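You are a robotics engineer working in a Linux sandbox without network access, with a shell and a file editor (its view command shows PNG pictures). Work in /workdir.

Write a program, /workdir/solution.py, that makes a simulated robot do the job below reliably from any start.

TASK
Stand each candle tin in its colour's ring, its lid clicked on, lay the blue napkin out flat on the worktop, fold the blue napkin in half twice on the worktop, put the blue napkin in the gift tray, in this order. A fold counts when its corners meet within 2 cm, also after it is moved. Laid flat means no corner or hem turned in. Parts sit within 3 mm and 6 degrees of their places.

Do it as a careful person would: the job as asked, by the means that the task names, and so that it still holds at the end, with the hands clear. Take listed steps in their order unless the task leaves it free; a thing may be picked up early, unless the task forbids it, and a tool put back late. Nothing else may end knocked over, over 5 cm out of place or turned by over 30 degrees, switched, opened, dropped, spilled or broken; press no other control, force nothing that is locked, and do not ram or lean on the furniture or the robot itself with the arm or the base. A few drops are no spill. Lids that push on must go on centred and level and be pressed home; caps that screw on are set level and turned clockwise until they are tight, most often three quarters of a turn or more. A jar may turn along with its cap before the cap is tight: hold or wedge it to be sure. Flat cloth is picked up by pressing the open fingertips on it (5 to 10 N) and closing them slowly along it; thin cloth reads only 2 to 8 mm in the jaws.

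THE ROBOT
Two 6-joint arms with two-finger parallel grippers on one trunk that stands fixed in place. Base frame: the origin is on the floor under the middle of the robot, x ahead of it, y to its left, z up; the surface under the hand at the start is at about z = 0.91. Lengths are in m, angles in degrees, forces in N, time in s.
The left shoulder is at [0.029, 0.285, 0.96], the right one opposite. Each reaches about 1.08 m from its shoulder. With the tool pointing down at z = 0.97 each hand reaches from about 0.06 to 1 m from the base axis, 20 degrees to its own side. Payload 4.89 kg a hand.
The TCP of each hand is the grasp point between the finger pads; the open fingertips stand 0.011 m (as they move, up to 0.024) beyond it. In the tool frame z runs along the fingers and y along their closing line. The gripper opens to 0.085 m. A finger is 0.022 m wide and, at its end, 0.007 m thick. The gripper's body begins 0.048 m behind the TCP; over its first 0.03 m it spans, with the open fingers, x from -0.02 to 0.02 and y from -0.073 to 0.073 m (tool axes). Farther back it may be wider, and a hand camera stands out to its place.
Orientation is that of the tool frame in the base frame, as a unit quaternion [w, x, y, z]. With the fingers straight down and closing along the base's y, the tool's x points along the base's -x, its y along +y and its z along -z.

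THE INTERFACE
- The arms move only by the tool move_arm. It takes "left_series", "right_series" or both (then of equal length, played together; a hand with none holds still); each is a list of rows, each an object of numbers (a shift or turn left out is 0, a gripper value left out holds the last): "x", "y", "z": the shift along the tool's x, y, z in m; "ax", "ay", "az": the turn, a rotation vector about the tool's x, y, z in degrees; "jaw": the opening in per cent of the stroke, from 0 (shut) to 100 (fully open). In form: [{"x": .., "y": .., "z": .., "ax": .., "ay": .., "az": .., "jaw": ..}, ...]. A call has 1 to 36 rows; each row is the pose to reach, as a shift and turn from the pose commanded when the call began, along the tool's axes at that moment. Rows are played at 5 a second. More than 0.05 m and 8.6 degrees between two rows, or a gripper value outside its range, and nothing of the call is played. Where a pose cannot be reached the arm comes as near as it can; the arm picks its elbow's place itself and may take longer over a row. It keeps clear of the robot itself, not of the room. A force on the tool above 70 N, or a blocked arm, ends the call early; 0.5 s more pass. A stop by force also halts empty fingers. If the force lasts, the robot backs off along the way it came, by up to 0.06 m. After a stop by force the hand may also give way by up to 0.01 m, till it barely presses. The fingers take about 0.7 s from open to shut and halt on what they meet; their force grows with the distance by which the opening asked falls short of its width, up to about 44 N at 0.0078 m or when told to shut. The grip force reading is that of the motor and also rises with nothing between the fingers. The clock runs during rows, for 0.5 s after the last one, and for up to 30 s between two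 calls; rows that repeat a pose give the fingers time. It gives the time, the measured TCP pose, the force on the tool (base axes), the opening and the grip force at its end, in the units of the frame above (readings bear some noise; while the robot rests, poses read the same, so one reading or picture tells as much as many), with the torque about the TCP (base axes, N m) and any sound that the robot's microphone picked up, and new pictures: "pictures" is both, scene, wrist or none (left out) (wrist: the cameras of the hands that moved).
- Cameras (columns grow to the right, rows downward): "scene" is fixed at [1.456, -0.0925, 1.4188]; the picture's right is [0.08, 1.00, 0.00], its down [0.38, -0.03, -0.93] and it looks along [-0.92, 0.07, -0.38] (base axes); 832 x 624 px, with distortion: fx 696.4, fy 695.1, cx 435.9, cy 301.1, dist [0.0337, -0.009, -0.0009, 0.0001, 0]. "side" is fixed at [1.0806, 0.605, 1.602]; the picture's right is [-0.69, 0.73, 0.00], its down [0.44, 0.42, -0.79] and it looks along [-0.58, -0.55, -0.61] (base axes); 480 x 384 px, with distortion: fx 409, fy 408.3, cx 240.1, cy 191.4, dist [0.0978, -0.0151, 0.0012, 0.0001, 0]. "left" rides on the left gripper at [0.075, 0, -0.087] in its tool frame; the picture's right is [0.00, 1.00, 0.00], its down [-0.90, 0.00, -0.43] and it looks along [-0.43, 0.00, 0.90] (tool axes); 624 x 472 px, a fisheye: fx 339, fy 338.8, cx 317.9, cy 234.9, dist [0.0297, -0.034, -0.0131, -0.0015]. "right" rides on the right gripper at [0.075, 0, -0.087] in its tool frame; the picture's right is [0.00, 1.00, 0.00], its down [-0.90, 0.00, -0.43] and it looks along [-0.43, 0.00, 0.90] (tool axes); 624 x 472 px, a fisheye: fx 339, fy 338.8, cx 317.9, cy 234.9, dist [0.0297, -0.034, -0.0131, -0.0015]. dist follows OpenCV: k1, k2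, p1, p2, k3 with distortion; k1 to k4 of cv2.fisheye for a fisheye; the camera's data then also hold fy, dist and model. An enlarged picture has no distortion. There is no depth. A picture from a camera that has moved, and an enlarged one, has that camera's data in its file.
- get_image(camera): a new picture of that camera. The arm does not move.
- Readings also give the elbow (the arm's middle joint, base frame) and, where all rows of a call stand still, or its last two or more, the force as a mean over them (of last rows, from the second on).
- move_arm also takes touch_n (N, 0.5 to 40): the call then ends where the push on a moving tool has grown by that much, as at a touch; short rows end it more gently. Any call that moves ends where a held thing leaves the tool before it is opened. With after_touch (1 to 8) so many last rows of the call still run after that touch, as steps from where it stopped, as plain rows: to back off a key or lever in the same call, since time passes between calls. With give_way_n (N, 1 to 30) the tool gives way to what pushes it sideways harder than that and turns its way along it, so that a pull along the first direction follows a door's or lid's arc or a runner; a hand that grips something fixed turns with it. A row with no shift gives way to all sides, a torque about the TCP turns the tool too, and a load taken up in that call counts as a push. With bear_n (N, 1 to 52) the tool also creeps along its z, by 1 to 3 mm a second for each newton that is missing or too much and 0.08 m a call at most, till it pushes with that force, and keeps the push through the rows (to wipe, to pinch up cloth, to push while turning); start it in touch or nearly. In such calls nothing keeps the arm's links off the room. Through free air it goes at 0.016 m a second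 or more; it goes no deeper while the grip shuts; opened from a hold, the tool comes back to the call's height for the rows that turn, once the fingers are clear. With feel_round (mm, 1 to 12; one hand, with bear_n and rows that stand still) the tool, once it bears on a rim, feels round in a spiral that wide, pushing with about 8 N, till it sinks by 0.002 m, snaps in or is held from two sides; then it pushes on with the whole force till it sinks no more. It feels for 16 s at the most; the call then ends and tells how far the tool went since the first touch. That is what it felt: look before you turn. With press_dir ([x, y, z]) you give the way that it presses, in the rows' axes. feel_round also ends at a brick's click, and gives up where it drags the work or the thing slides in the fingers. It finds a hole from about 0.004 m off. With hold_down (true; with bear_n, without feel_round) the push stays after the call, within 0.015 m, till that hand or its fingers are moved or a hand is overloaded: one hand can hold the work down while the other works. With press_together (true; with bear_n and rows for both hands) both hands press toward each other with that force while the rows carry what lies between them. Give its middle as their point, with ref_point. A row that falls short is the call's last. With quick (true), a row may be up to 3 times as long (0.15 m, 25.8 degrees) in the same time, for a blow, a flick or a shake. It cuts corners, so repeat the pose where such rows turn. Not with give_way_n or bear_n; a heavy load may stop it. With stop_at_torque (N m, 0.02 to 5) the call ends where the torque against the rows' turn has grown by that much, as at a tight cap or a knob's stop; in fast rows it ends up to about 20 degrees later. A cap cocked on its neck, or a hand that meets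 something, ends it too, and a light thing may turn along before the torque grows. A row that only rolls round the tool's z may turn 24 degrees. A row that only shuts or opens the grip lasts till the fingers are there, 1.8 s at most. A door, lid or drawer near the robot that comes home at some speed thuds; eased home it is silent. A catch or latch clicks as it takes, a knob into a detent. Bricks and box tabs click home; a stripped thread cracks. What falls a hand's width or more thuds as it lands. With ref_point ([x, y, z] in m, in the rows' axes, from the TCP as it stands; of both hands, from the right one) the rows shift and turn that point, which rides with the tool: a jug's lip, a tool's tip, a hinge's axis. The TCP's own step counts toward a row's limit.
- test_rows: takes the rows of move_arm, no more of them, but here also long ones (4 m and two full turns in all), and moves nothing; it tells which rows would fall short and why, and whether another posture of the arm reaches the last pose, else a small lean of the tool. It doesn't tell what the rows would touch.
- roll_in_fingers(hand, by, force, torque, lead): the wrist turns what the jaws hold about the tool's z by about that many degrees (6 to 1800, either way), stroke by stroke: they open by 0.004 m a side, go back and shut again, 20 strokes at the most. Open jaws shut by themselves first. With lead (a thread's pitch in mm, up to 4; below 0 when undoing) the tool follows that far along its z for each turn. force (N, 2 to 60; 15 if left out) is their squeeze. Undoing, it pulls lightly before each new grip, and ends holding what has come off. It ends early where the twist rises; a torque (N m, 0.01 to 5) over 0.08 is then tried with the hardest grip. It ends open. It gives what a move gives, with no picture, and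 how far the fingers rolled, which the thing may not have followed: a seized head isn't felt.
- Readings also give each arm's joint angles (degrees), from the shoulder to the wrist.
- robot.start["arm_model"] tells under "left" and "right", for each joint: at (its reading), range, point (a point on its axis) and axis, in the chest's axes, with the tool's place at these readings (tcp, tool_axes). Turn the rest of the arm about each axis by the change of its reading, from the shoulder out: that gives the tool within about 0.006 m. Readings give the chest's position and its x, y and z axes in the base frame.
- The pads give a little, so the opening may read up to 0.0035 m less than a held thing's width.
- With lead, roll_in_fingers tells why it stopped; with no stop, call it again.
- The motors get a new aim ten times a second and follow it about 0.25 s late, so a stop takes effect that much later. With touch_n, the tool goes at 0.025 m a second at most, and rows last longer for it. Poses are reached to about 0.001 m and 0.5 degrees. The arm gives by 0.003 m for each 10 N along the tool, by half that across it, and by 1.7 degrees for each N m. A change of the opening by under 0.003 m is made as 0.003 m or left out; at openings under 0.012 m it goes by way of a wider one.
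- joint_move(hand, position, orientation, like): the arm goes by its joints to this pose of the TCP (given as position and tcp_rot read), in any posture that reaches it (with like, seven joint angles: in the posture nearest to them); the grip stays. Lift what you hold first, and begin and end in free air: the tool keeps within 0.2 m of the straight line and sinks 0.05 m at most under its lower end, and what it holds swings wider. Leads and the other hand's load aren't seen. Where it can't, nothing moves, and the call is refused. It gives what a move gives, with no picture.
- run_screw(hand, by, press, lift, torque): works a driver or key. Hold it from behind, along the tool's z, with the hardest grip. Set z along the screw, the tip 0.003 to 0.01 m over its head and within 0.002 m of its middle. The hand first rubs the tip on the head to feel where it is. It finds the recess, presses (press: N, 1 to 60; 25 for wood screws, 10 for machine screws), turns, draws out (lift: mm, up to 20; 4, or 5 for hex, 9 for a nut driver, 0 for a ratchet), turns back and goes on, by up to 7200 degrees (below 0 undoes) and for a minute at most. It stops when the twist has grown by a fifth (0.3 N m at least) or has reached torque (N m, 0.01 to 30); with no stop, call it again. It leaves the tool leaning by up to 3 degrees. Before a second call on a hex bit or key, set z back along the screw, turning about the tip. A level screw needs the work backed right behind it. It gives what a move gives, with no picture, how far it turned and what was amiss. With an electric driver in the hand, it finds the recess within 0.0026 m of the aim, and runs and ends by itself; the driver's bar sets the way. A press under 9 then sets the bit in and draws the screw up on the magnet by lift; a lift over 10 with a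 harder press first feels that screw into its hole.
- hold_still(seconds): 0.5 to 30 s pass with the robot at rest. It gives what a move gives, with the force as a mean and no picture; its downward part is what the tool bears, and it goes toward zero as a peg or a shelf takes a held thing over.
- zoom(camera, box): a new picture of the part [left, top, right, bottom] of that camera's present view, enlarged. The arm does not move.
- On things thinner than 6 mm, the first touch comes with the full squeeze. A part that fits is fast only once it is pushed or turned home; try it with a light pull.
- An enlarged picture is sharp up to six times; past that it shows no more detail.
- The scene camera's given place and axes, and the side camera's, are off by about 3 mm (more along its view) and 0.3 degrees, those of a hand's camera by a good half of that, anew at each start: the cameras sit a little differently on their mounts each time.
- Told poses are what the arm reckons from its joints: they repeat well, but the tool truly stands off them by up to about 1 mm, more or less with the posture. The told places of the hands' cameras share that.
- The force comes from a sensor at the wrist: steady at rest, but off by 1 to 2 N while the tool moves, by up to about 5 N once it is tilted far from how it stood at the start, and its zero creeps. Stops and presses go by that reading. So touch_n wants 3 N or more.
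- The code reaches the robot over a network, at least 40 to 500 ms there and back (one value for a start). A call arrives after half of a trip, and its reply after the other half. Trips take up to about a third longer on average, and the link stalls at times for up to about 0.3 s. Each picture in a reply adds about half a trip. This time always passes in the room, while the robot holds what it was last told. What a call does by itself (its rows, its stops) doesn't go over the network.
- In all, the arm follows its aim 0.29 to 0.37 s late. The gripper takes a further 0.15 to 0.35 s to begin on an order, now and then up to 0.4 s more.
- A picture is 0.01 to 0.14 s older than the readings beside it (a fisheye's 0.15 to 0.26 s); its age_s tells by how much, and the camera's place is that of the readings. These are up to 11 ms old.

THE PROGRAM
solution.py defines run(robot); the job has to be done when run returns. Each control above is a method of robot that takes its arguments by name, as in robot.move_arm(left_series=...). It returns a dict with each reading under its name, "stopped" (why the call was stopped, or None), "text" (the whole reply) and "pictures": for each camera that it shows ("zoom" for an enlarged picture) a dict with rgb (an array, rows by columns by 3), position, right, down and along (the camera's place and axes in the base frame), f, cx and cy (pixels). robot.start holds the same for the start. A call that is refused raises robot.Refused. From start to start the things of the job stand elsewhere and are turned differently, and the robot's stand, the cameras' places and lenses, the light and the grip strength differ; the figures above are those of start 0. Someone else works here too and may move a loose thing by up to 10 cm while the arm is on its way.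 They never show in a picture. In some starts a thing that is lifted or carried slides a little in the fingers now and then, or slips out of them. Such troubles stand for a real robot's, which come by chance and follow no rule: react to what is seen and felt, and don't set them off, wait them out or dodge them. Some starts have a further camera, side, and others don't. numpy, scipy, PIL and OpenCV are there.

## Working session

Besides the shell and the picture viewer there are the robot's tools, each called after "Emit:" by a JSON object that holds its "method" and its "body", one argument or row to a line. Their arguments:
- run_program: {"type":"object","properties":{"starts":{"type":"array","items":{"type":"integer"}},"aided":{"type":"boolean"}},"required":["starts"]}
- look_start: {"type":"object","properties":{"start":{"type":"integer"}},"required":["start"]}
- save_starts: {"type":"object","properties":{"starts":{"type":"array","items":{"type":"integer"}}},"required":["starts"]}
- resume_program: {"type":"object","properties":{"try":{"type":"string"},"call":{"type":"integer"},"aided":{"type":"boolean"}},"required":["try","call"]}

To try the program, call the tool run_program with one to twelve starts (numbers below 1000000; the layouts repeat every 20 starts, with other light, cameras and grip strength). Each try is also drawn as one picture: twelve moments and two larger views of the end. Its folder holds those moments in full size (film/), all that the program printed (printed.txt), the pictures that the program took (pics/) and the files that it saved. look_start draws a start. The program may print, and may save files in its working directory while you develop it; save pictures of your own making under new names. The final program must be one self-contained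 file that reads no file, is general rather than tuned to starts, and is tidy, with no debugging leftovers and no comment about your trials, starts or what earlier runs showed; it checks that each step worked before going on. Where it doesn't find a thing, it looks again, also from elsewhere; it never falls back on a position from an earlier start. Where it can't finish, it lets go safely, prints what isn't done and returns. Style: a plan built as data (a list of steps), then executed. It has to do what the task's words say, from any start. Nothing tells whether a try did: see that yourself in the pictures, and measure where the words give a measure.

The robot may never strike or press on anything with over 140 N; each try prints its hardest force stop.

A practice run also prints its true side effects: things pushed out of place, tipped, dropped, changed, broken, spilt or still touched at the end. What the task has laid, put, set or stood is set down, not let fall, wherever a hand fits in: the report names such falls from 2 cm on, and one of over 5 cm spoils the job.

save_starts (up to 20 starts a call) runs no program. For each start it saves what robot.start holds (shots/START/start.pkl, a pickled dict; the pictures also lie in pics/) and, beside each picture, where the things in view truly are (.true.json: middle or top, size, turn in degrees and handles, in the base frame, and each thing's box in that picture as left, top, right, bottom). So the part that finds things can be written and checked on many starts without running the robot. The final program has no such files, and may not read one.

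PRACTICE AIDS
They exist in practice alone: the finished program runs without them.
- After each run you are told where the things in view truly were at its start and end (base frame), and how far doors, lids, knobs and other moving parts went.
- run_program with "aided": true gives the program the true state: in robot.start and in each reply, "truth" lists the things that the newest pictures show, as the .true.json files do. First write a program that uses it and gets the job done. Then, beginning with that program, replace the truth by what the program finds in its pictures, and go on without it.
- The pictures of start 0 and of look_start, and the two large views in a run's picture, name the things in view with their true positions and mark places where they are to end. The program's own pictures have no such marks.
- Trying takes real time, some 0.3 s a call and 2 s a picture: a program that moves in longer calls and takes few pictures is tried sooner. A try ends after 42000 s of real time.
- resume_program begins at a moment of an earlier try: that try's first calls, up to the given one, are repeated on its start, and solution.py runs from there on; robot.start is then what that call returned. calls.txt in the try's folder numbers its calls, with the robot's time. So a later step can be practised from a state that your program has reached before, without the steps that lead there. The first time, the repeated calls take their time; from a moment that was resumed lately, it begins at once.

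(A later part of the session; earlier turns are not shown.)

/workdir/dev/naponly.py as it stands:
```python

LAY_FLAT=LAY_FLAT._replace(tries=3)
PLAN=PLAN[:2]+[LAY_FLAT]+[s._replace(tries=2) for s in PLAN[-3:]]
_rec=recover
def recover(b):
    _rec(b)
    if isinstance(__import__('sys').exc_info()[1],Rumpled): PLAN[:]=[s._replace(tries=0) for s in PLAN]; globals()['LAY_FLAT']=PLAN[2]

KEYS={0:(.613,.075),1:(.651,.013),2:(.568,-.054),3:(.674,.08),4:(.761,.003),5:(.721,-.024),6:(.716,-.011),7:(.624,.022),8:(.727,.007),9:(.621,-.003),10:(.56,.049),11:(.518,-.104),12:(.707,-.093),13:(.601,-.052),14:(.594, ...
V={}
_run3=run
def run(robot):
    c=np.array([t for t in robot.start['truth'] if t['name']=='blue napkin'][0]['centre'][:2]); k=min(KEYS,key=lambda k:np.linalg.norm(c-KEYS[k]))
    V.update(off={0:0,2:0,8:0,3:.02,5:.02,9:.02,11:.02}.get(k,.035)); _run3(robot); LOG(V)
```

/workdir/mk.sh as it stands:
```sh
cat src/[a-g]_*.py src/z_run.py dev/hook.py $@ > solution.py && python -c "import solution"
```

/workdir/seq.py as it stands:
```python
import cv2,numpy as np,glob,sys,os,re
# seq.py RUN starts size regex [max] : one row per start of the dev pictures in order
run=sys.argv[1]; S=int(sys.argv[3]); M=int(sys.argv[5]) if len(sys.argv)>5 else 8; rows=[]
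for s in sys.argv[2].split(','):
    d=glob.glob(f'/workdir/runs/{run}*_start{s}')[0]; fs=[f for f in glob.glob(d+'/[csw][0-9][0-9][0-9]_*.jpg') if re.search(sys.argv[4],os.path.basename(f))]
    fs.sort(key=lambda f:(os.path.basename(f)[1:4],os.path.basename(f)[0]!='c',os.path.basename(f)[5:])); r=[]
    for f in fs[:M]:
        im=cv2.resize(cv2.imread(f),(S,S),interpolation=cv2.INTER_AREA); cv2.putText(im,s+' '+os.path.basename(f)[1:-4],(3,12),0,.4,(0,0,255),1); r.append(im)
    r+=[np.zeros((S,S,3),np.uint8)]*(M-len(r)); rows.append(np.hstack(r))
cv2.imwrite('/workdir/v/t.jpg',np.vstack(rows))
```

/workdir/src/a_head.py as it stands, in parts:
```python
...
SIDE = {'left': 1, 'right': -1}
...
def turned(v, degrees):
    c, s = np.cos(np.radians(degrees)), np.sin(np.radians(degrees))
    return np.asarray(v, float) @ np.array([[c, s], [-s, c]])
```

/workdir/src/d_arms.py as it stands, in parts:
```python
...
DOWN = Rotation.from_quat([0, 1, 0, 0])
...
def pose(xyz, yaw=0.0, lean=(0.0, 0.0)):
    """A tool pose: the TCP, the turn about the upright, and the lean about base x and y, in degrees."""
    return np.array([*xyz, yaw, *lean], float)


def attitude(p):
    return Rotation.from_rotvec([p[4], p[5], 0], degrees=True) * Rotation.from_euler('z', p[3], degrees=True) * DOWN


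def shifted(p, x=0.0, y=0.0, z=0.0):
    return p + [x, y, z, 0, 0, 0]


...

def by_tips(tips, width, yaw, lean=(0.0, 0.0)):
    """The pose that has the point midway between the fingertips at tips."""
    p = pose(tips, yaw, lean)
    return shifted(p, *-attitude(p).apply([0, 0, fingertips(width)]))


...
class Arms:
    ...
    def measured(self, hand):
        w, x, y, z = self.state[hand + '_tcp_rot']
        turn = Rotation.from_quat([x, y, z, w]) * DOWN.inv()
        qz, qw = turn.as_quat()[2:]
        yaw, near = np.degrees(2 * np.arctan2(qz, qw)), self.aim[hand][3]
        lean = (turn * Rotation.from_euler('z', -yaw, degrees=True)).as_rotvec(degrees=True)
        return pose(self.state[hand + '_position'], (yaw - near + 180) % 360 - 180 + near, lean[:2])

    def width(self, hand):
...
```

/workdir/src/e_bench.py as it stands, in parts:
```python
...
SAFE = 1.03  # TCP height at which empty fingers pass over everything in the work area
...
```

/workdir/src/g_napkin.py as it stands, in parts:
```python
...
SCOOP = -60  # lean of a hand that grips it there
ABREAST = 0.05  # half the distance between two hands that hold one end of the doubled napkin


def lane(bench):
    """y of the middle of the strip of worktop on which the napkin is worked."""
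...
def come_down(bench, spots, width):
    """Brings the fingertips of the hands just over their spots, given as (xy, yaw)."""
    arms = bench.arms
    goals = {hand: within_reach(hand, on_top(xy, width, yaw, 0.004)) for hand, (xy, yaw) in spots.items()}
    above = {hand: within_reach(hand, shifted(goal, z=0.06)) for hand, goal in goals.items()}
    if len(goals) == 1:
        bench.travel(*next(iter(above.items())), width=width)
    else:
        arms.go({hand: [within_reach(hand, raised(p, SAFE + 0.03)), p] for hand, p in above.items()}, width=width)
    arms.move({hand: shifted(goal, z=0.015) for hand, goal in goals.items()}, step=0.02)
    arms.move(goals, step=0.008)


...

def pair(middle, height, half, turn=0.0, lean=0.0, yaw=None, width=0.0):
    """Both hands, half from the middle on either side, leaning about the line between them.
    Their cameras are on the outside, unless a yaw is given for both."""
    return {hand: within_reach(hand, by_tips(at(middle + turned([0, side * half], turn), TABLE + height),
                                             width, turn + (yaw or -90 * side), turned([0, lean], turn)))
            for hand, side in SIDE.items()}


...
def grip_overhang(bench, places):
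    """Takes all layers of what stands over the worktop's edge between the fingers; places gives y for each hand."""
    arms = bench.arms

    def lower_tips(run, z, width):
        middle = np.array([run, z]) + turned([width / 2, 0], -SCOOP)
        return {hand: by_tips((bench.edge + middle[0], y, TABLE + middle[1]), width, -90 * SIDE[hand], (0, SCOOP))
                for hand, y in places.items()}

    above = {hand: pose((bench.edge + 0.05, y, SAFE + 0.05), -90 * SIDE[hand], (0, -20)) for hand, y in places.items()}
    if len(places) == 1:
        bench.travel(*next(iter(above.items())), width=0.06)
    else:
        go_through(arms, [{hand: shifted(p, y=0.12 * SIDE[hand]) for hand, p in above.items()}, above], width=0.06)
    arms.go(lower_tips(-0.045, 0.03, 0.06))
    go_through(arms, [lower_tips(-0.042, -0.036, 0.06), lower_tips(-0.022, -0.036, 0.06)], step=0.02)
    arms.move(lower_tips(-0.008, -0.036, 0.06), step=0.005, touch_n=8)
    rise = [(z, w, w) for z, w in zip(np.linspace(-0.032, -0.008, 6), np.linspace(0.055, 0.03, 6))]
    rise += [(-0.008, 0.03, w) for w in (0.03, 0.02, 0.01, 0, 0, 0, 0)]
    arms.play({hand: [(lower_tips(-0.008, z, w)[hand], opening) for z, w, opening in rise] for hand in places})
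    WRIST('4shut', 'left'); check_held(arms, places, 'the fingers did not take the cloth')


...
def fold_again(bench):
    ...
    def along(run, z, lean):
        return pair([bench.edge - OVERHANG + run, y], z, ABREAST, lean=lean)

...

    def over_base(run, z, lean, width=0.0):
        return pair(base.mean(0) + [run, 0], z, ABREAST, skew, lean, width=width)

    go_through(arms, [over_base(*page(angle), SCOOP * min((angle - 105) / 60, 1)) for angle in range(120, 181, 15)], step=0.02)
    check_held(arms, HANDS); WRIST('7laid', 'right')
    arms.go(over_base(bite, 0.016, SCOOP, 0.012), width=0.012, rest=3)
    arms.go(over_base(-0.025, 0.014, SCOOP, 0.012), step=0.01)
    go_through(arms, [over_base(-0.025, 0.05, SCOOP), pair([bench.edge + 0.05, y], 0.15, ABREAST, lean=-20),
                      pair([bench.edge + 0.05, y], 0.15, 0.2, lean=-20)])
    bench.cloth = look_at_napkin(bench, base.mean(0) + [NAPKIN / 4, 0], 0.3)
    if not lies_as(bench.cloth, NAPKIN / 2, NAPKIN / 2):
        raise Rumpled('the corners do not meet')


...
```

```bash
cd /workdir && grep -v '^[0-9]*   fit' runs/017_start109/log.txt | cut -c1-250 | tail -32; for s in 100 102 103 105 107 108 111 113 119; do grep -A1 "fold_once" runs/017_start$s/log.txt | cut -c1-200; done; python3 seq.py 017 109,113 260 '.' 7
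```

```text
82 hem {'left': (array([0.75620721, 0.00257272]), -55.912727039643784), 'right': (array([ 0.63296951, -0.04397971]), -1.7451808824245347)}
95 held [(0.0024, 35.1, [-1.0, -0.4, 0.6]), (0.0015, 37.9, [1.3, 0.6, 0.4])]
102 held [(0.0024, 35.2, [0.7, -1.2, -0.6]), (0.0015, 37.9, [0.1, 0.8, -1.3])]
103 held [(0.0024, 35.4, [0.9, -2.2, -0.2]), (0.0015, 38.2, [-0.1, 2.8, -0.8])]
103 half 0.07378260506119894
109 held [(0.0024, 35.4, [0.6, -1.1, -0.7]), (0.0015, 38.3, [0.0, 2.0, 0.0])]
115 CLOTH q11 ['lay_flat'] sides [171 157 159 190] bulge 31 area 0.382 turn -18 blunt 6 [[454, 103], [432, -66], [587, -91], [639, 59]]
115   TRUE [[592, 13, 911], [644, 62, 911], [397, 67, 850], [543, -87, 911]] open 0.41 top 0.944 d [ 71 111 180 211 221 254]
117 CLOTH q12 ['lay_flat'] sides [172 154 125 193] bulge 43 area 0.392 turn -17 blunt 4 [[450, 102], [443, -70], [597, -60], [638, 59]]
117   TRUE [[592, 13, 911], [644, 62, 911], [397, 67, 850], [543, -87, 911]] open 0.41 top 0.944 d [ 71 111 180 211 221 254]
117 trouble with "the napkin laid out flat": it does not lie flat yet
122 CLOTH q13 ['lay_flat'] sides [178 149 159 206] bulge 26 area 0.365 turn -17 blunt 14 [[438, 103], [440, -74], [588, -91], [639, 60]]
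122   TRUE [[592, 13, 911], [644, 62, 911], [397, 67, 850], [543, -87, 911]] open 0.41 top 0.944 d [ 71 111 180 211 221 254]
124 CLOTH q14 ['lay_flat'] sides [171 155 126 192] bulge 42 area 0.390 turn -17 blunt 4 [[451, 102], [442, -69], [597, -60], [638, 59]]
124   TRUE [[592, 13, 911], [644, 62, 911], [397, 67, 850], [543, -87, 911]] open 0.41 top 0.944 d [ 71 111 180 211 221 254]
124 hem {'left': (array([0.62338019, 0.05140895]), -106.61845701107646), 'right': (array([ 0.58069091, -0.07698068]), 71.09128450154844)}
138 held [(0.002, 40.1, [0.2, -0.9, 0.0]), (0.002, 39.1, [0.0, 2.0, 0.1])]
141 held [(0.002, 39.0, [0.8, -1.4, 0.0]), (0.002, 39.7, [0.0, 1.7, -1.7])]
142 held [(0.002, 39.6, [1.0, -1.5, 0.2]), (0.002, 39.7, [-0.1, 1.9, -1.7])]
142 half 0.06624334531014933
148 held [(0.002, 39.4, [0.7, 0.2, -0.2]), (0.002, 40.4, [-0.1, 0.8, -0.6])]
154 CLOTH q15 ['lay_flat'] sides [167 267 235 256] bulge 50 area 0.641 turn 2 blunt 19 [[434, 97], [437, -69], [699, -119], [689, 116]]
154   TRUE [[544, -30, 918], [432, 85, 864], [690, 115, 911], [694, -122, 911]] open 0.67 top 0.94 d [169 176 206 237 264 337]
169 CLOTH q16 ['lay_flat'] sides [155 291 240 289] bulge 49 area 0.734 turn 2 blunt 5 [[476, 99], [489, -56], [773, -121], [765, 118]]
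169   TRUE [[611, -28, 918], [480, 96, 923], [765, 119, 911], [765, -125, 911]] open 0.74 top 0.943 d [180 182 213 244 286 361]
169 trouble with "the napkin laid out flat": it does not lie flat yet
172 NOT DONE: the napkin laid out flat
172 NOT DONE: the napkin folded once
172 NOT DONE: the napkin folded twice
172 NOT DONE: the napkin put in the tray
172 cal {'left': array([-0.00402568,  0.00194139, -0.00124969]), 'right': array([-0.00288461, -0.00097803,  0.00230754])} edge 0.458 tray [0.604 0.486] 0.0 real 1063
172 {'off': 0.02}
135 CLOTH q12 ['fold_once'] sides [143 289 142 288] bulge 4 area 0.488 turn -0 blunt 4 [[444, 139], [443, -3], [732, -3], [732, 139]]
135   TRUE [[739, -7, 912], [448, -8, 915], [444, -1, 906], [736, -5, 911]] open 0.5 top 0.923 d [  4  12 288 291 292 295]
123 CLOTH q12 ['fold_once'] sides [144 289 140 284] bulge 5 area 0.480 turn -0 blunt 4 [[398, 84], [394, -59], [684, -58], [682, 82]]
123   TRUE [[690, -62, 911], [399, -56, 924], [398, -57, 909], [688, -56, 911]] open 0.5 top 0.924 d [  6  15 289 290 291 292]
140 CLOTH q12 ['fold_once'] sides [144 284 142 286] bulge 5 area 0.474 turn -0 blunt 4 [[493, 142], [494, -3], [778, -3], [779, 139]]
140   TRUE [[787, -7, 915], [498, -5, 913], [496, -2, 908], [786, -2, 913]] open 0.49 top 0.919 d [  5   6 288 289 290 291]
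137 CLOTH q12 ['fold_once'] sides [143 289 141 286] bulge 6 area 0.480 turn -0 blunt 5 [[548, 86], [546, -57], [834, -58], [834, 83]]
137   TRUE [[842, -60, 913], [552, -59, 911], [546, -54, 906], [839, -57, 912]] open 0.49 top 0.922 d [  4   9 287 290 293 296]
140 CLOTH q12 ['fold_once'] sides [143 289 141 286] bulge 5 area 0.478 turn -0 blunt 4 [[445, 142], [446, -1], [735, -3], [732, 138]]
140   TRUE [[737, -5, 924], [448, -5, 912], [447, -4, 906], [725, 9, 923]] open 0.49 top 0.928 d [  6  18 278 279 289 291]
124 CLOTH q12 ['fold_once'] sides [142 288 143 286] bulge 4 area 0.484 turn -0 blunt 3 [[546, 137], [544, -4], [832, -8], [832, 134]]
124   TRUE [[840, -10, 916], [551, -10, 913], [544, -5, 906], [836, -7, 914]] open 0.49 top 0.916 d [  5  11 285 289 292 296]
154 CLOTH q12 ['fold_once'] sides [143 287 142 284] bulge 5 area 0.474 turn -0 blunt 5 [[347, 36], [346, -107], [633, -109], [632, 33]]
154   TRUE [[640, -111, 911], [351, -107, 914], [349, -104, 914], [638, -108, 911]] open 0.5 top 0.92 d [  4   4 287 289 289 291]
135 CLOTH q12 ['fold_once'] sides [143 290 143 287] bulge 5 area 0.486 turn 0 blunt 4 [[444, 84], [445, -59], [735, -58], [731, 85]]
135   TRUE [[741, -60, 916], [450, -62, 914], [445, -57, 905], [738, -57, 914]] open 0.52 top 0.92 d [  5  11 288 291 293 296]
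133 CLOTH q12 ['fold_once'] sides [140 287 141 283] bulge 5 area 0.470 turn 0 blunt 3 [[499, 37], [497, -104], [783, -107], [783, 34]]
133   TRUE [[791, -108, 915], [499, -106, 921], [497, -107, 909], [789, -105, 914]] open 0.49 top 0.921 d [  4  12 290 292 292 294]
```

View /workdir/v/t.jpg

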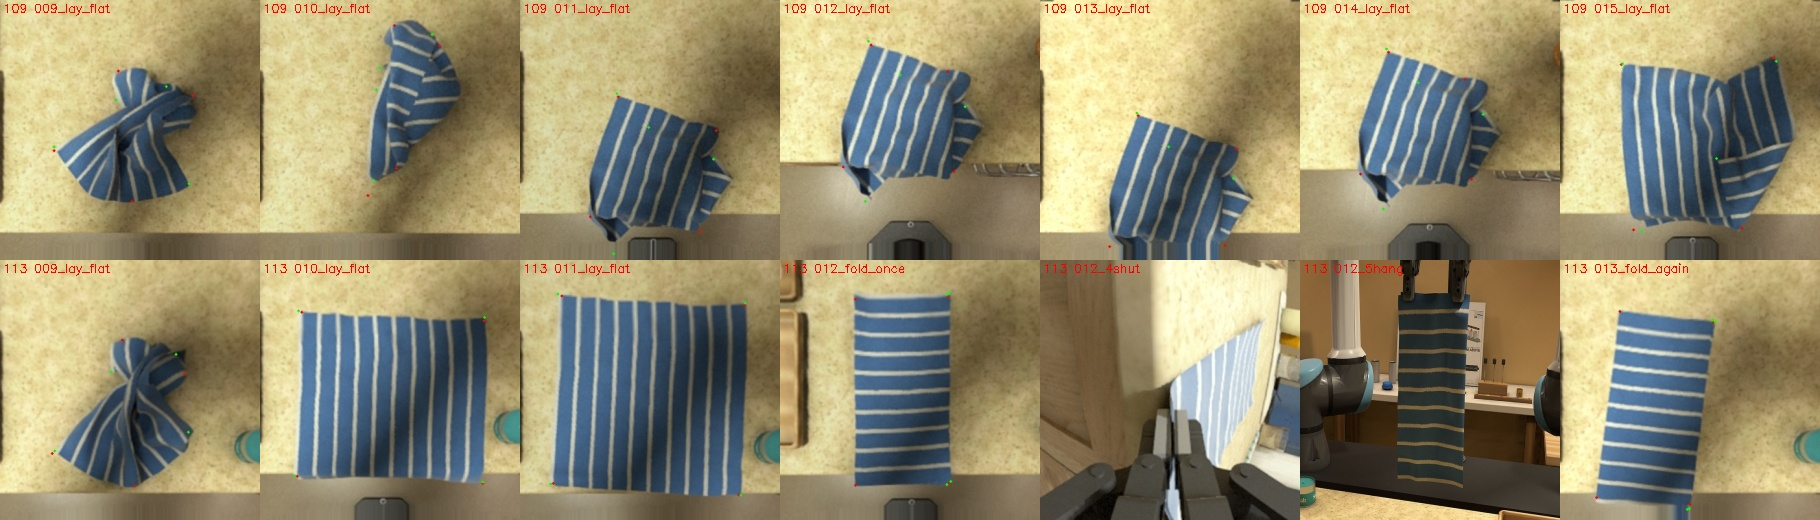

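```bash
cd /workdir && python3 - <<'E'
import re
p='src/d_arms.py'; s=open(p).read()
s=s.replace('''def shifted(p,''','''def posed(xyz, rotation, near):
    """The pose with this attitude, its turn about the upright taken next to near."""
    turn = rotation * DOWN.inv()
    yaw = np.degrees(2 * np.arctan2(*turn.as_quat()[2:]))
    lean = (turn * Rotation.from_euler('z', -yaw, degrees=True)).as_rotvec(degrees=True)
    return pose(xyz, (yaw - near + 180) % 360 - 180 + near, lean[:2])


def shifted(p,''',1)
s=s.replace('''        turn = Rotation.from_quat([x, y, z, w]) * DOWN.inv()
        qz, qw = turn.as_quat()[2:]
        yaw, near = np.degrees(2 * np.arctan2(qz, qw)), self.aim[hand][3]
        lean = (turn * Rotation.from_euler('z', -yaw, degrees=True)).as_rotvec(degrees=True)
        return pose(self.state[hand + '_position'], (yaw - near + 180) % 360 - 180 + near, lean[:2])
''','''        return posed(self.state[hand + '_position'], Rotation.from_quat([x, y, z, w]), self.aim[hand][3])
''')
s=s.replace('''def by_tips(tips, width, yaw, lean=(0.0, 0.0)):
    """The pose that has the point midway between the fingertips at tips."""
    p = pose(tips, yaw, lean)
''','''def by_tips(tips, width, yaw, lean=(0.0, 0.0), splay=0.0):
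    """The pose that has the point midway between the fingertips at tips.
    Splay tilts the hand toward its camera and leaves the pads in their planes."""
    p = posed(tips, attitude(pose(tips, yaw, lean)) * Rotation.from_euler('y', -splay, degrees=True), yaw)
''')
open(p,'w').write(s)
p='src/g_napkin.py'; s=open(p).read()
s=s.replace('''of the doubled napkin

''','''of the doubled napkin
SPLAY = 12  # how far these lean away from each other

''',1)
s=s.replace("lean=0.0, yaw=None, width=0.0):","lean=0.0, yaw=None, width=0.0, splay=0.0):")
s=s.replace("turned([0, lean], turn)))","turned([0, lean], turn), splay))")
s=s.replace('''    arms = bench.arms

    def lower_tips(run, z, width):''','''    arms, splay = bench.arms, SPLAY * (len(places) - 1)

    def lower_tips(run, z, width):''')
s=s.replace("width, -90 * SIDE[hand], (0, SCOOP))","width, -90 * SIDE[hand], (0, SCOOP), splay)")
s=s.replace("above = {hand: pose((bench.edge + 0.05, y, SAFE + 0.05), -90 * SIDE[hand], (0, -20)) for hand, y in places.items()}","above = {hand: by_tips((bench.edge + 0.05, y, SAFE + 0.04), 0.06, -90 * SIDE[hand], (0, -20), splay)\n             for hand, y in places.items()}")
s=s.replace("z, ABREAST, lean=lean)","z, ABREAST, lean=lean, splay=SPLAY)")
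s=s.replace("skew, lean, width=width)","skew, lean, width=width, splay=SPLAY)")
s=s.replace("0.15, ABREAST, lean=-20),","0.15, ABREAST, lean=-20, splay=SPLAY),")
open(p,'w').write(s)
E
python3 dev/t_path.py && ./mk.sh dev/naponly.py; grep -v '^[0-9]*   fit' runs/017_start109/log.txt | cut -c1-250 | head -12;  grep -h "4shut\|held" runs/017_start1*/log.txt | grep -v ' 0\.[0-9], ' | head -0; for s in 100 102 103 105 107 108 111 113 119; do grep -A3 "near end" runs/017_start$s/log.txt | grep held| cut -c1-200; done
```

```text
0 144 56 {'shake': 0.762, 'slide': 0.762, 'f1': 0.809, 'f2': 0.764, 'put': 0.62}
2 144 56 {'shake': 0.777, 'slide': 0.777, 'f1': 0.807, 'f2': 0.721, 'put': 0.617}
3 146 56 {'shake': 0.776, 'slide': 0.802, 'f1': 0.804, 'f2': 0.808, 'put': 0.653}
4 146 56 {'shake': 0.786, 'slide': 0.809, 'f1': 0.807, 'f2': 0.809, 'put': 0.689}
5 146 56 {'shake': 0.782, 'slide': 0.8, 'f1': 0.81, 'f2': 0.805, 'put': 0.711}
8 146 56 {'shake': 0.762, 'slide': 0.805, 'f1': 0.808, 'f2': 0.809, 'put': 0.694}
9 144 56 {'shake': 0.783, 'slide': 0.783, 'f1': 0.809, 'f2': 0.763, 'put': 0.622}
11 145 56 {'shake': 0.693, 'slide': 0.693, 'f1': 0.804, 'f2': 0.72, 'put': 0.62}
18 145 56 {'shake': 0.713, 'slide': 0.722, 'f1': 0.8, 'f2': 0.721, 'put': 0.59}
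19 145 56 {'shake': 0.785, 'slide': 0.791, 'f1': 0.81, 'f2': 0.797, 'put': 0.705}
26 done: the gift tray found
29   discs q6 pale(0.51,-0.43)0.95[0.08,-0.15] teal(0.68,-0.41)0.93[-0.73,-0.12] purple(0.65,-0.33)0.92[0.36,0.43] pale(0.53,-0.53)0.91[0.07,-0.13] pale(0.66,-0.49)0.89[0.14,-0.25] orange(0.64,-0.21)0.88[0.34,-0.74] pale(0.54,-0.24)0.84[0.33,-0.09] p
41 done: the right camera calibrated
46 CLOTH q9 ['lay_flat'] sides [142 188 122 158] bulge 61 area 0.297 turn -37 blunt 9 [[585, 127], [508, 8], [670, -87], [709, 29]]
46   TRUE [[664, 32, 911], [684, -45, 911], [535, -80, 911], [592, 128, 911]] open 0.32 top 0.968 d [ 80 120 153 171 196 216]
46 hem {'left': (array([0.58263186, 0.10550714]), -144.27840952218264), 'right': (array([ 0.53687402, -0.06274934]), 119.62216238302264)}
60 held [(0.002, 40.3, [0.0, 0.0, -0.1]), (0.0009, 38.5, [0.3, 1.2, 0.6])]
65 held [(0.002, 40.2, [0.5, -0.9, -0.7]), (0.0003, 36.8, [1.0, 0.3, -1.4])]
65 trouble with "the napkin laid out flat": the cloth slipped out of the fingers
67   TEXT ['right'] {} stopped in row 7 (right hand): the held thing left the tool; the commanded pose is now the measured one
82 CLOTH q10 ['lay_flat'] sides [ 61 200  76 266] bulge 52 area 0.223 turn -8 blunt 28 [[516, 45], [559, 1], [748, -65], [779, 4]]
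82   TRUE [[714, 27, 916], [679, 32, 911], [765, -54, 912], [540, 36, 911]] open 0.25 top 0.949 d [ 36  96 122 139 174 242]
156 held [(0.0023, 12.2, [-0.7, 12.7, 2.2]), (0.002, 33.4, [2.2, -13.1, -1.8])]
141 held [(0.002, 31.0, [0.0, 12.9, 2.0]), (0.0024, 4.6, [-0.6, -13.5, -1.6])]
154 held [(0.002, 42.8, [-1.3, 14.1, -1.4]), (0.002, 42.6, [3.5, -13.0, 3.9])]
152 held [(0.0021, 41.0, [-1.2, 16.2, 2.2]), (0.0021, 41.4, [0.6, -13.4, 1.5])]
155 held [(0.0021, 43.4, [-0.5, 13.8, 6.2]), (0.0021, 43.3, [-0.1, -13.7, -0.4])]
136 held [(0.0019, 26.6, [-1.3, 14.6, 0.7]), (0.0019, 26.4, [4.2, -14.9, 4.6])]
169 held [(0.0021, 40.0, [0.8, 11.0, 2.1]), (0.0021, 39.8, [-3.5, -15.1, 2.1])]
149 held [(0.0022, 39.7, [0.4, 13.0, 0.1]), (0.0022, 39.9, [1.5, -11.4, 3.7])]
192 held [(0.0022, 39.8, [2.0, 11.9, -0.2]), (0.0025, 12.2, [-0.2, -11.5, 1.5])]
147 held [(0.0021, 39.1, [-0.1, 14.8, -1.1]), (0.0021, 38.8, [0.2, -10.7, -0.2])]
```

Emit:
{"method": "run_program", "body": {
  "starts": [100,102,103,105,107,108,111,119],
  "aided": true
}}

```text
start 100: the program ran to its end; ended at 225 s after 90 calls; force stops 0; side effects: none; picture: runs/018_start100/film.png
truly, at the start (base frame, m): candle tin middle [0.529, -0.453, 0.927], turned -87.0 degrees; candle tin middle [0.504, -0.334, 0.927], turned 94.0 degrees; candle tin middle [0.674, -0.12, 0.927], turned -10.0 degrees; candle tin middle [0.695, -0.254, 0.927], turned 95.0 degrees; tin lid middle [0.529, -0.182, 0.916], turned -97.0 degrees; tin lid middle [0.582, -0.378, 0.916], turned -171.0 degrees; tin lid middle [0.614, -0.256, 0.916], turned -177.0 degrees; tin lid middle [0.674, -0.405, 0.916], turned 171.0 degrees; blue napkin middle [0.613, 0.075, 0.928], its own corners [[0.638, 0.116, 0.911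], [0.683, 0.031, 0.911], [0.551, -0.025, 0.911], [0.522, 0.183, 0.911]], 30% lying open; worktop top [0.85, 0.12, 0.91], turned -90.0 degrees; gift tray top [0.605, 0.364, 0.914], turned -90.0 degrees; gift tray middle [0.605, 0.44, 0.922], turned -90.0 degrees
truly, at the end (base frame, m): candle tin middle [0.529, -0.453, 0.927], turned -87.0 degrees; candle tin middle [0.504, -0.334, 0.927], turned 94.0 degrees; candle tin middle [0.674, -0.12, 0.927], turned -10.0 degrees; candle tin middle [0.695, -0.254, 0.927], turned 95.0 degrees; tin lid middle [0.529, -0.182, 0.916], turned -97.0 degrees; tin lid middle [0.582, -0.378, 0.916], turned -171.0 degrees; tin lid middle [0.614, -0.256, 0.916], turned -177.0 degrees; tin lid middle [0.674, -0.405, 0.916], turned 171.0 degrees; blue napkin middle [0.597, 0.371, 0.92], its own corners [[0.511, 0.326, 0.921], [0.541, 0.293, 0.926], [0.533, 0.297, 0.927], [0.521, 0.33, 0.923]], 26% lying open; worktop top [0.85, 0.12, 0.91], turned -90.0 degrees; gift tray top [0.605, 0.364, 0.914], turned -90.0 degrees; gift tray middle [0.605, 0.44, 0.922], turned -90.0 degrees; whelk shell middle [0.761, 0.372, 0.923], turned 64.0 degrees; cockle shell middle [0.76, 0.422, 0.921], turned -74.0 degrees; scallop shell middle [0.776, 0.316, 0.919], turned -134.0 degrees; scallop shell middle [0.768, 0.488, 0.92], turned -86.0 degrees
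truly, parts that move: kitchen scale tare button slides from 0 (shut) to 2 (open) mm: -0 at the start, -0 to -0 on the way, -0 at the end; top linen drawer unit drawer slides from 0 (shut) to 475 (open) mm: -0 at the start, -0 to -0 on the way, -0 at the end

start 102: the program ran to its end; ended at 199 s after 90 calls; force stops 0; side effects: none; picture: runs/018_start102/film.png
truly, at the start (base frame, m): candle tin middle [0.471, -0.304, 0.927], turned -1.0 degrees; candle tin middle [0.487, -0.404, 0.927], turned -79.0 degrees; candle tin middle [0.596, -0.226, 0.927], turned 100.0 degrees; candle tin middle [0.63, -0.377, 0.927], turned 138.0 degrees; tin lid middle [0.523, -0.505, 0.916], turned -105.0 degrees; tin lid middle [0.462, -0.605, 0.916], turned -31.0 degrees; tin lid middle [0.629, -0.483, 0.916], turned 169.0 degrees; tin lid middle [0.615, -0.58, 0.916], turned -132.0 degrees; blue napkin middle [0.568, -0.054, 0.927], its own corners [[0.59, -0.032, 0.911], [0.615, -0.126, 0.911], [0.52, -0.135, 0.911], [0.504, 0.062, 0.911]], 30% lying open; worktop top [0.8, 0.02, 0.91], turned -90.0 degrees; gift tray top [0.555, 0.264, 0.914], turned -90.0 degrees; gift tray middle [0.555, 0.34, 0.922], turned -90.0 degrees; scallop shell middle [0.726, 0.216, 0.919], turned -134.0 degrees; whelk shell middle [0.711, 0.272, 0.923], turned 64.0 degrees; whelk shell middle [0.785, 0.225, 0.926], turned 69.0 degrees; cockle shell middle [0.71, 0.322, 0.921], turned -74.0 degrees
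truly, at the end (base frame, m): candle tin middle [0.471, -0.304, 0.927], turned -1.0 degrees; candle tin middle [0.487, -0.404, 0.927], turned -79.0 degrees; candle tin middle [0.596, -0.226, 0.927], turned 100.0 degrees; candle tin middle [0.63, -0.377, 0.927], turned 138.0 degrees; tin lid middle [0.523, -0.505, 0.916], turned -105.0 degrees; tin lid middle [0.462, -0.605, 0.916], turned -31.0 degrees; tin lid middle [0.629, -0.483, 0.916], turned 169.0 degrees; tin lid middle [0.615, -0.58, 0.916], turned -132.0 degrees; blue napkin middle [0.547, 0.262, 0.918], its own corners [[0.469, 0.197, 0.916], [0.485, 0.19, 0.925], [0.482, 0.192, 0.918], [0.472, 0.198, 0.917]], 27% lying open; worktop top [0.8, 0.02, 0.91], turned -90.0 degrees; gift tray top [0.555, 0.264, 0.914], turned -90.0 degrees; gift tray middle [0.555, 0.34, 0.922], turned -90.0 degrees; whelk shell middle [0.711, 0.272, 0.923], turned 64.0 degrees; cockle shell middle [0.71, 0.322, 0.921], turned -74.0 degrees; scallop shell middle [0.726, 0.216, 0.919], turned -134.0 degrees; scallop shell middle [0.718, 0.388, 0.92], turned -86.0 degrees
truly, parts that move: kitchen scale tare button slides from 0 (shut) to 2 (open) mm: -0 at the start, -0 to -0 on the way, -0 at the end; top linen drawer unit drawer slides from 0 (shut) to 475 (open) mm: -0 at the start, -0 to -0 on the way, -0 at the end

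start 103: the program ran to its end; ended at 215 s after 90 calls; force stops 0; side effects: none; picture: runs/018_start103/film.png
truly, at the start (base frame, m): candle tin middle [0.619, -0.154, 0.927], turned -116.0 degrees; candle tin middle [0.581, -0.239, 0.927], turned 129.0 degrees; candle tin middle [0.707, -0.15, 0.927], turned 179.0 degrees; candle tin middle [0.711, -0.231, 0.927], turned 145.0 degrees; tin lid middle [0.567, -0.336, 0.916], turned -94.0 degrees; tin lid middle [0.599, -0.452, 0.916], turned 166.0 degrees; tin lid middle [0.72, -0.352, 0.916], turned -64.0 degrees; tin lid middle [0.726, -0.453, 0.916], turned 92.0 degrees; blue napkin middle [0.674, 0.081, 0.924], its own corners [[0.713, 0.114, 0.911], [0.737, 0.02, 0.911], [0.607, 0.001, 0.911], [0.626, 0.218, 0.911]], 31% lying open; worktop top [0.9, 0.17, 0.91], turned -90.0 degrees; gift tray top [0.655, 0.414, 0.914], turned -90.0 degrees; gift tray middle [0.655, 0.49, 0.922], turned -90.0 degrees
truly, at the end (base frame, m): candle tin middle [0.619, -0.154, 0.927], turned -116.0 degrees; candle tin middle [0.581, -0.239, 0.927], turned 129.0 degrees; candle tin middle [0.707, -0.15, 0.927], turned 179.0 degrees; candle tin middle [0.711, -0.231, 0.927], turned 145.0 degrees; tin lid middle [0.567, -0.336, 0.916], turned -94.0 degrees; tin lid middle [0.599, -0.452, 0.916], turned 166.0 degrees; tin lid middle [0.72, -0.352, 0.916], turned -64.0 degrees; tin lid middle [0.726, -0.453, 0.916], turned 92.0 degrees; blue napkin middle [0.645, 0.409, 0.92], its own corners [[0.577, 0.343, 0.916], [0.58, 0.34, 0.921], [0.575, 0.341, 0.918], [0.579, 0.343, 0.917]], 26% lying open; worktop top [0.9, 0.17, 0.91], turned -90.0 degrees; gift tray top [0.655, 0.414, 0.914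], turned -90.0 degrees; gift tray middle [0.655, 0.49, 0.922], turned -90.0 degrees; whelk shell middle [0.81, 0.422, 0.923], turned 64.0 degrees; cockle shell middle [0.81, 0.472, 0.921], turned -74.0 degrees; scallop shell middle [0.826, 0.366, 0.919], turned -134.0 degrees; scallop shell middle [0.818, 0.538, 0.92], turned -86.0 degrees
truly, parts that move: kitchen scale tare button slides from 0 (shut) to 2 (open) mm: -0 at the start, -0 to -0 on the way, -0 at the end; top linen drawer unit drawer slides from 0 (shut) to 475 (open) mm: -0 at the start, -0 to -0 on the way, -0 at the end

start 105: the program ran to its end; ended at 232 s after 90 calls; force stops 0; side effects: none; picture: runs/018_start105/film.png
truly, at the start (base frame, m): candle tin middle [0.603, -0.361, 0.927], turned 167.0 degrees; candle tin middle [0.597, -0.454, 0.927], turned 135.0 degrees; candle tin middle [0.757, -0.227, 0.927], turned -35.0 degrees; candle tin middle [0.709, -0.373, 0.927], turned 35.0 degrees; tin lid middle [0.682, -0.494, 0.916], turned 12.0 degrees; tin lid middle [0.631, -0.595, 0.916], turned 29.0 degrees; tin lid middle [0.765, -0.457, 0.916], turned -172.0 degrees; tin lid middle [0.764, -0.583, 0.916], turned -133.0 degrees; blue napkin middle [0.721, -0.024, 0.924], its own corners [[0.763, 0.006, 0.911], [0.793, -0.084, 0.911], [0.615, -0.101, 0.911], [0.669, 0.106, 0.911]], 33% lying open; worktop top [0.95, 0.02, 0.91], turned -90.0 degrees; gift tray top [0.705, 0.264, 0.914], turned -90.0 degrees; gift tray middle [0.705, 0.34, 0.922], turned -90.0 degrees
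truly, at the end (base frame, m): candle tin middle [0.603, -0.361, 0.927], turned 167.0 degrees; candle tin middle [0.597, -0.454, 0.927], turned 135.0 degrees; candle tin middle [0.757, -0.227, 0.927], turned -35.0 degrees; candle tin middle [0.709, -0.373, 0.927], turned 35.0 degrees; tin lid middle [0.682, -0.494, 0.916], turned 12.0 degrees; tin lid middle [0.631, -0.595, 0.916], turned 29.0 degrees; tin lid middle [0.765, -0.457, 0.916], turned -172.0 degrees; tin lid middle [0.764, -0.583, 0.916], turned -133.0 degrees; blue napkin middle [0.696, 0.25, 0.921], its own corners [[0.612, 0.212, 0.929], [0.619, 0.191, 0.931], [0.618, 0.196, 0.932], [0.634, 0.186, 0.916]], 25% lying open; worktop top [0.95, 0.02, 0.91], turned -90.0 degrees; gift tray top [0.705, 0.264, 0.914], turned -90.0 degrees; gift tray middle [0.705, 0.34, 0.922], turned -90.0 degrees; whelk shell middle [0.861, 0.272, 0.923], turned 64.0 degrees; cockle shell middle [0.86, 0.322, 0.921], turned -74.0 degrees; scallop shell middle [0.876, 0.216, 0.919], turned -134.0 degrees; scallop shell middle [0.868, 0.388, 0.92], turned -86.0 degrees
truly, parts that move: kitchen scale tare button slides from 0 (shut) to 2 (open) mm: -0 at the start, -0 to -0 on the way, -0 at the end; top linen drawer unit drawer slides from 0 (shut) to 475 (open) mm: -0 at the start, -0 to -0 on the way, -0 at the end; right glassware cupboard door turns from 0 (shut) to 94 (open) degrees: 0 at the start, 0 to 0 on the way, 0 at the end

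start 107: the program ran to its end; ended at 225 s after 90 calls; force stops 0; side effects: none; picture: runs/018_start107/film.png
truly, at the start (base frame, m): candle tin middle [0.502, -0.166, 0.927], turned 44.0 degrees; candle tin middle [0.541, -0.283, 0.927], turned 179.0 degrees; candle tin middle [0.683, -0.153, 0.927], turned -151.0 degrees; candle tin middle [0.665, -0.25, 0.927], turned -171.0 degrees; tin lid middle [0.535, -0.359, 0.916], turned -86.0 degrees; tin lid middle [0.51, -0.497, 0.916], turned -85.0 degrees; tin lid middle [0.68, -0.368, 0.916], turned -55.0 degrees; tin lid middle [0.588, -0.487, 0.916], turned -79.0 degrees; blue napkin middle [0.624, 0.022, 0.924], its own corners [[0.65, 0.06, 0.911], [0.703, -0.018, 0.911], [0.595, -0.08, 0.911], [0.525, 0.096, 0.911]], 33% lying open; worktop top [0.85, 0.12, 0.91], turned -90.0 degrees; gift tray top [0.605, 0.364, 0.914], turned -90.0 degrees; gift tray middle [0.605, 0.44, 0.922], turned -90.0 degrees; scallop shell middle [0.776, 0.316, 0.919], turned -134.0 degrees; whelk shell middle [0.761, 0.372, 0.923], turned 64.0 degrees; whelk shell middle [0.835, 0.325, 0.926], turned 69.0 degrees; cockle shell middle [0.76, 0.422, 0.921], turned -74.0 degrees
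truly, at the end (base frame, m): candle tin middle [0.502, -0.166, 0.927], turned 44.0 degrees; candle tin middle [0.541, -0.283, 0.927], turned 179.0 degrees; candle tin middle [0.683, -0.153, 0.927], turned -151.0 degrees; candle tin middle [0.665, -0.25, 0.927], turned -171.0 degrees; tin lid middle [0.535, -0.359, 0.916], turned -86.0 degrees; tin lid middle [0.51, -0.497, 0.916], turned -85.0 degrees; tin lid middle [0.68, -0.368, 0.916], turned -55.0 degrees; tin lid middle [0.588, -0.487, 0.916], turned -79.0 degrees; blue napkin middle [0.603, 0.36, 0.922], its own corners [[0.531, 0.297, 0.917], [0.543, 0.285, 0.921], [0.535, 0.29, 0.92], [0.541, 0.292, 0.916]], 26% lying open; worktop top [0.85, 0.12, 0.91], turned -90.0 degrees; gift tray top [0.605, 0.364, 0.914], turned -90.0 degrees; gift tray middle [0.605, 0.44, 0.922], turned -90.0 degrees; whelk shell middle [0.761, 0.372, 0.923], turned 64.0 degrees; cockle shell middle [0.76, 0.422, 0.921], turned -74.0 degrees; scallop shell middle [0.776, 0.316, 0.919], turned -134.0 degrees; scallop shell middle [0.768, 0.488, 0.92], turned -86.0 degrees
truly, parts that move: kitchen scale tare button slides from 0 (shut) to 2 (open) mm: -0 at the start, -0 to -0 on the way, -0 at the end; top linen drawer unit drawer slides from 0 (shut) to 475 (open) mm: -0 at the start, -0 to -0 on the way, -0 at the end; right glassware cupboard door turns from 0 (shut) to 94 (open) degrees: 0 at the start, 0 to 0 on the way, 0 at the end

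start 108: the program ran to its end; ended at 198 s after 90 calls; force stops 0; side effects: none; picture: runs/018_start108/film.png
truly, at the start (base frame, m): candle tin middle [0.753, -0.185, 0.927], turned -71.0 degrees; candle tin middle [0.662, -0.31, 0.927], turned -109.0 degrees; candle tin middle [0.726, -0.451, 0.927], turned 125.0 degrees; candle tin middle [0.758, -0.3, 0.927], turned 8.0 degrees; tin lid middle [0.628, -0.183, 0.916], turned -115.0 degrees; tin lid middle [0.602, -0.531, 0.916], turned -3.0 degrees; tin lid middle [0.629, -0.426, 0.916], turned 156.0 degrees; tin lid middle [0.716, -0.548, 0.916], turned 172.0 degrees; blue napkin middle [0.727, 0.007, 0.928], its own corners [[0.766, 0.037, 0.911], [0.792, -0.05, 0.911], [0.629, -0.049, 0.911], [0.708, 0.143, 0.911]], 31% lying open; worktop top [0.95, 0.07, 0.91], turned -90.0 degrees; gift tray top [0.705, 0.314, 0.914], turned -90.0 degrees; top linen drawer unit drawer middle [0.792, -0.305, 0.776], slid to -0.0 (shut 0.0, open 0.475); tea towel middle [0.94, -0.375, 0.913], its own corners [[0.826, -0.542, 0.911], [0.831, -0.54, 0.913], [0.83, -0.534, 0.914], [0.83, -0.529, 0.916]], 27% lying open
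truly, at the end (base frame, m): candle tin middle [0.753, -0.185, 0.927], turned -71.0 degrees; candle tin middle [0.662, -0.31, 0.927], turned -109.0 degrees; candle tin middle [0.726, -0.451, 0.927], turned 125.0 degrees; candle tin middle [0.758, -0.3, 0.927], turned 8.0 degrees; tin lid middle [0.628, -0.183, 0.916], turned -115.0 degrees; tin lid middle [0.602, -0.531, 0.916], turned -3.0 degrees; tin lid middle [0.629, -0.426, 0.916], turned 156.0 degrees; tin lid middle [0.716, -0.548, 0.916], turned 172.0 degrees; blue napkin middle [0.695, 0.319, 0.919], its own corners [[0.622, 0.261, 0.916], [0.639, 0.233, 0.916], [0.625, 0.24, 0.916], [0.629, 0.255, 0.916]], 27% lying open; worktop top [0.95, 0.07, 0.91], turned -90.0 degrees; gift tray top [0.705, 0.314, 0.914], turned -90.0 degrees; gift tray middle [0.705, 0.39, 0.922], turned -90.0 degrees; whelk shell middle [0.861, 0.322, 0.923], turned 64.0 degrees; cockle shell middle [0.86, 0.372, 0.921], turned -74.0 degrees; scallop shell middle [0.876, 0.266, 0.919], turned -134.0 degrees; scallop shell middle [0.868, 0.438, 0.92], turned -86.0 degrees
truly, parts that move: top linen drawer unit drawer slides from 0 (shut) to 475 (open) mm: -0 at the start, -0 to -0 on the way, -0 at the end; second linen drawer unit drawer slides from 0 (shut) to 475 (open) mm: 0 at the start, 0 to 0 on the way, 0 at the end; right glassware cupboard door turns from 0 (shut) to 94 (open) degrees: 0 at the start, 0 to 0 on the way, 0 at the end; kitchen scale tare button slides from 0 (shut) to 2 (open) mm: -0 at the start, -0 to -0 on the way, -0 at the end

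start 111: the program ran to its end; ended at 271 s after 101 calls; force stops 0; side effects: none; picture: runs/018_start111/film.png
truly, at the start (base frame, m): candle tin middle [0.468, -0.319, 0.927], turned 105.0 degrees; candle tin middle [0.428, -0.458, 0.927], turned 81.0 degrees; candle tin middle [0.65, -0.268, 0.927], turned -97.0 degrees; candle tin middle [0.585, -0.436, 0.927], turned 41.0 degrees; tin lid middle [0.422, -0.549, 0.916], turned -92.0 degrees; tin lid middle [0.459, -0.627, 0.916], turned -83.0 degrees; tin lid middle [0.575, -0.546, 0.916], turned -88.0 degrees; tin lid middle [0.578, -0.624, 0.916], turned 165.0 degrees; blue napkin middle [0.518, -0.104, 0.927], its own corners [[0.544, -0.044, 0.911], [0.589, -0.129, 0.911], [0.486, -0.196, 0.911], [0.417, 0.0, 0.911]], 35% lying open; worktop top [0.75, -0.03, 0.91], turned -90.0 degrees; gift tray top [0.505, 0.214, 0.914], turned -90.0 degrees; scallop shell middle [0.676, 0.166, 0.919], turned -134.0 degrees; gift tray middle [0.505, 0.29, 0.922], turned -90.0 degrees; whelk shell middle [0.66, 0.222, 0.923], turned 64.0 degrees; whelk shell middle [0.735, 0.175, 0.926], turned 69.0 degrees; cockle shell middle [0.66, 0.272, 0.921], turned -74.0 degrees
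truly, at the end (base frame, m): candle tin middle [0.468, -0.319, 0.927], turned 105.0 degrees; candle tin middle [0.428, -0.458, 0.927], turned 81.0 degrees; candle tin middle [0.65, -0.268, 0.927], turned -97.0 degrees; candle tin middle [0.585, -0.436, 0.927], turned 41.0 degrees; tin lid middle [0.422, -0.549, 0.916], turned -92.0 degrees; tin lid middle [0.459, -0.627, 0.916], turned -83.0 degrees; tin lid middle [0.575, -0.546, 0.916], turned -88.0 degrees; tin lid middle [0.578, -0.624, 0.916], turned 165.0 degrees; blue napkin middle [0.498, 0.208, 0.926], its own corners [[0.422, 0.192, 0.92], [0.44, 0.138, 0.925], [0.432, 0.142, 0.927], [0.431, 0.167, 0.916]], 23% lying open; worktop top [0.75, -0.03, 0.91], turned -90.0 degrees; gift tray top [0.505, 0.214, 0.914], turned -90.0 degrees; gift tray middle [0.505, 0.29, 0.922], turned -90.0 degrees; whelk shell middle [0.66, 0.222, 0.923], turned 64.0 degrees; cockle shell middle [0.66, 0.272, 0.921], turned -74.0 degrees; scallop shell middle [0.676, 0.166, 0.919], turned -134.0 degrees; scallop shell middle [0.668, 0.338, 0.92], turned -86.0 degrees
truly, parts that move: kitchen scale tare button slides from 0 (shut) to 2 (open) mm: -0 at the start, -0 to -0 on the way, -0 at the end; top linen drawer unit drawer slides from 0 (shut) to 475 (open) mm: -0 at the start, -0 to -0 on the way, -0 at the end
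72 trouble with "the napkin laid out flat": the fingers did not take the cloth

start 119: the program ran to its end; ended at 219 s after 90 calls; force stops 0; side effects: none; picture: runs/018_start119/film.png
truly, at the start (base frame, m): candle tin middle [0.569, -0.309, 0.927], turned -178.0 degrees; candle tin middle [0.541, -0.434, 0.927], turned -96.0 degrees; candle tin middle [0.724, -0.304, 0.927], turned -64.0 degrees; candle tin middle [0.717, -0.416, 0.927], turned 18.0 degrees; tin lid middle [0.568, -0.537, 0.916], turned 83.0 degrees; tin lid middle [0.583, -0.625, 0.916], turned -85.0 degrees; tin lid middle [0.673, -0.508, 0.916], turned -71.0 degrees; tin lid middle [0.709, -0.614, 0.916], turned 73.0 degrees; blue napkin middle [0.697, -0.095, 0.927], its own corners [[0.728, -0.058, 0.911], [0.755, -0.146, 0.911], [0.646, -0.198, 0.911], [0.58, -0.008, 0.911]], 30% lying open; worktop top [0.9, -0.03, 0.91], turned -90.0 degrees; gift tray top [0.655, 0.214, 0.914], turned -90.0 degrees
truly, at the end (base frame, m): candle tin middle [0.569, -0.309, 0.927], turned -178.0 degrees; candle tin middle [0.541, -0.434, 0.927], turned -96.0 degrees; candle tin middle [0.724, -0.304, 0.927], turned -64.0 degrees; candle tin middle [0.717, -0.416, 0.927], turned 18.0 degrees; tin lid middle [0.568, -0.537, 0.916], turned 83.0 degrees; tin lid middle [0.583, -0.625, 0.916], turned -85.0 degrees; tin lid middle [0.673, -0.508, 0.916], turned -71.0 degrees; tin lid middle [0.709, -0.614, 0.916], turned 73.0 degrees; blue napkin middle [0.649, 0.196, 0.924], its own corners [[0.568, 0.169, 0.918], [0.575, 0.145, 0.934], [0.569, 0.148, 0.932], [0.578, 0.148, 0.918]], 21% lying open; worktop top [0.9, -0.03, 0.91], turned -90.0 degrees; gift tray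 top [0.655, 0.214, 0.914], turned -90.0 degrees; gift tray middle [0.655, 0.29, 0.922], turned -90.0 degrees; whelk shell middle [0.81, 0.222, 0.923], turned 64.0 degrees; cockle shell middle [0.81, 0.272, 0.921], turned -74.0 degrees; scallop shell middle [0.826, 0.166, 0.919], turned -134.0 degrees; scallop shell middle [0.818, 0.338, 0.92], turned -86.0 degrees
truly, parts that move: kitchen scale tare button slides from 0 (shut) to 2 (open) mm: -0 at the start, -0 to -0 on the way, -0 at the end; top linen drawer unit drawer slides from 0 (shut) to 475 (open) mm: -0 at the start, -0 to -0 on the way, -0 at the end; right glassware cupboard door turns from 0 (shut) to 94 (open) degrees: 0 at the start, 0 to 0 on the way, 0 at the end
```

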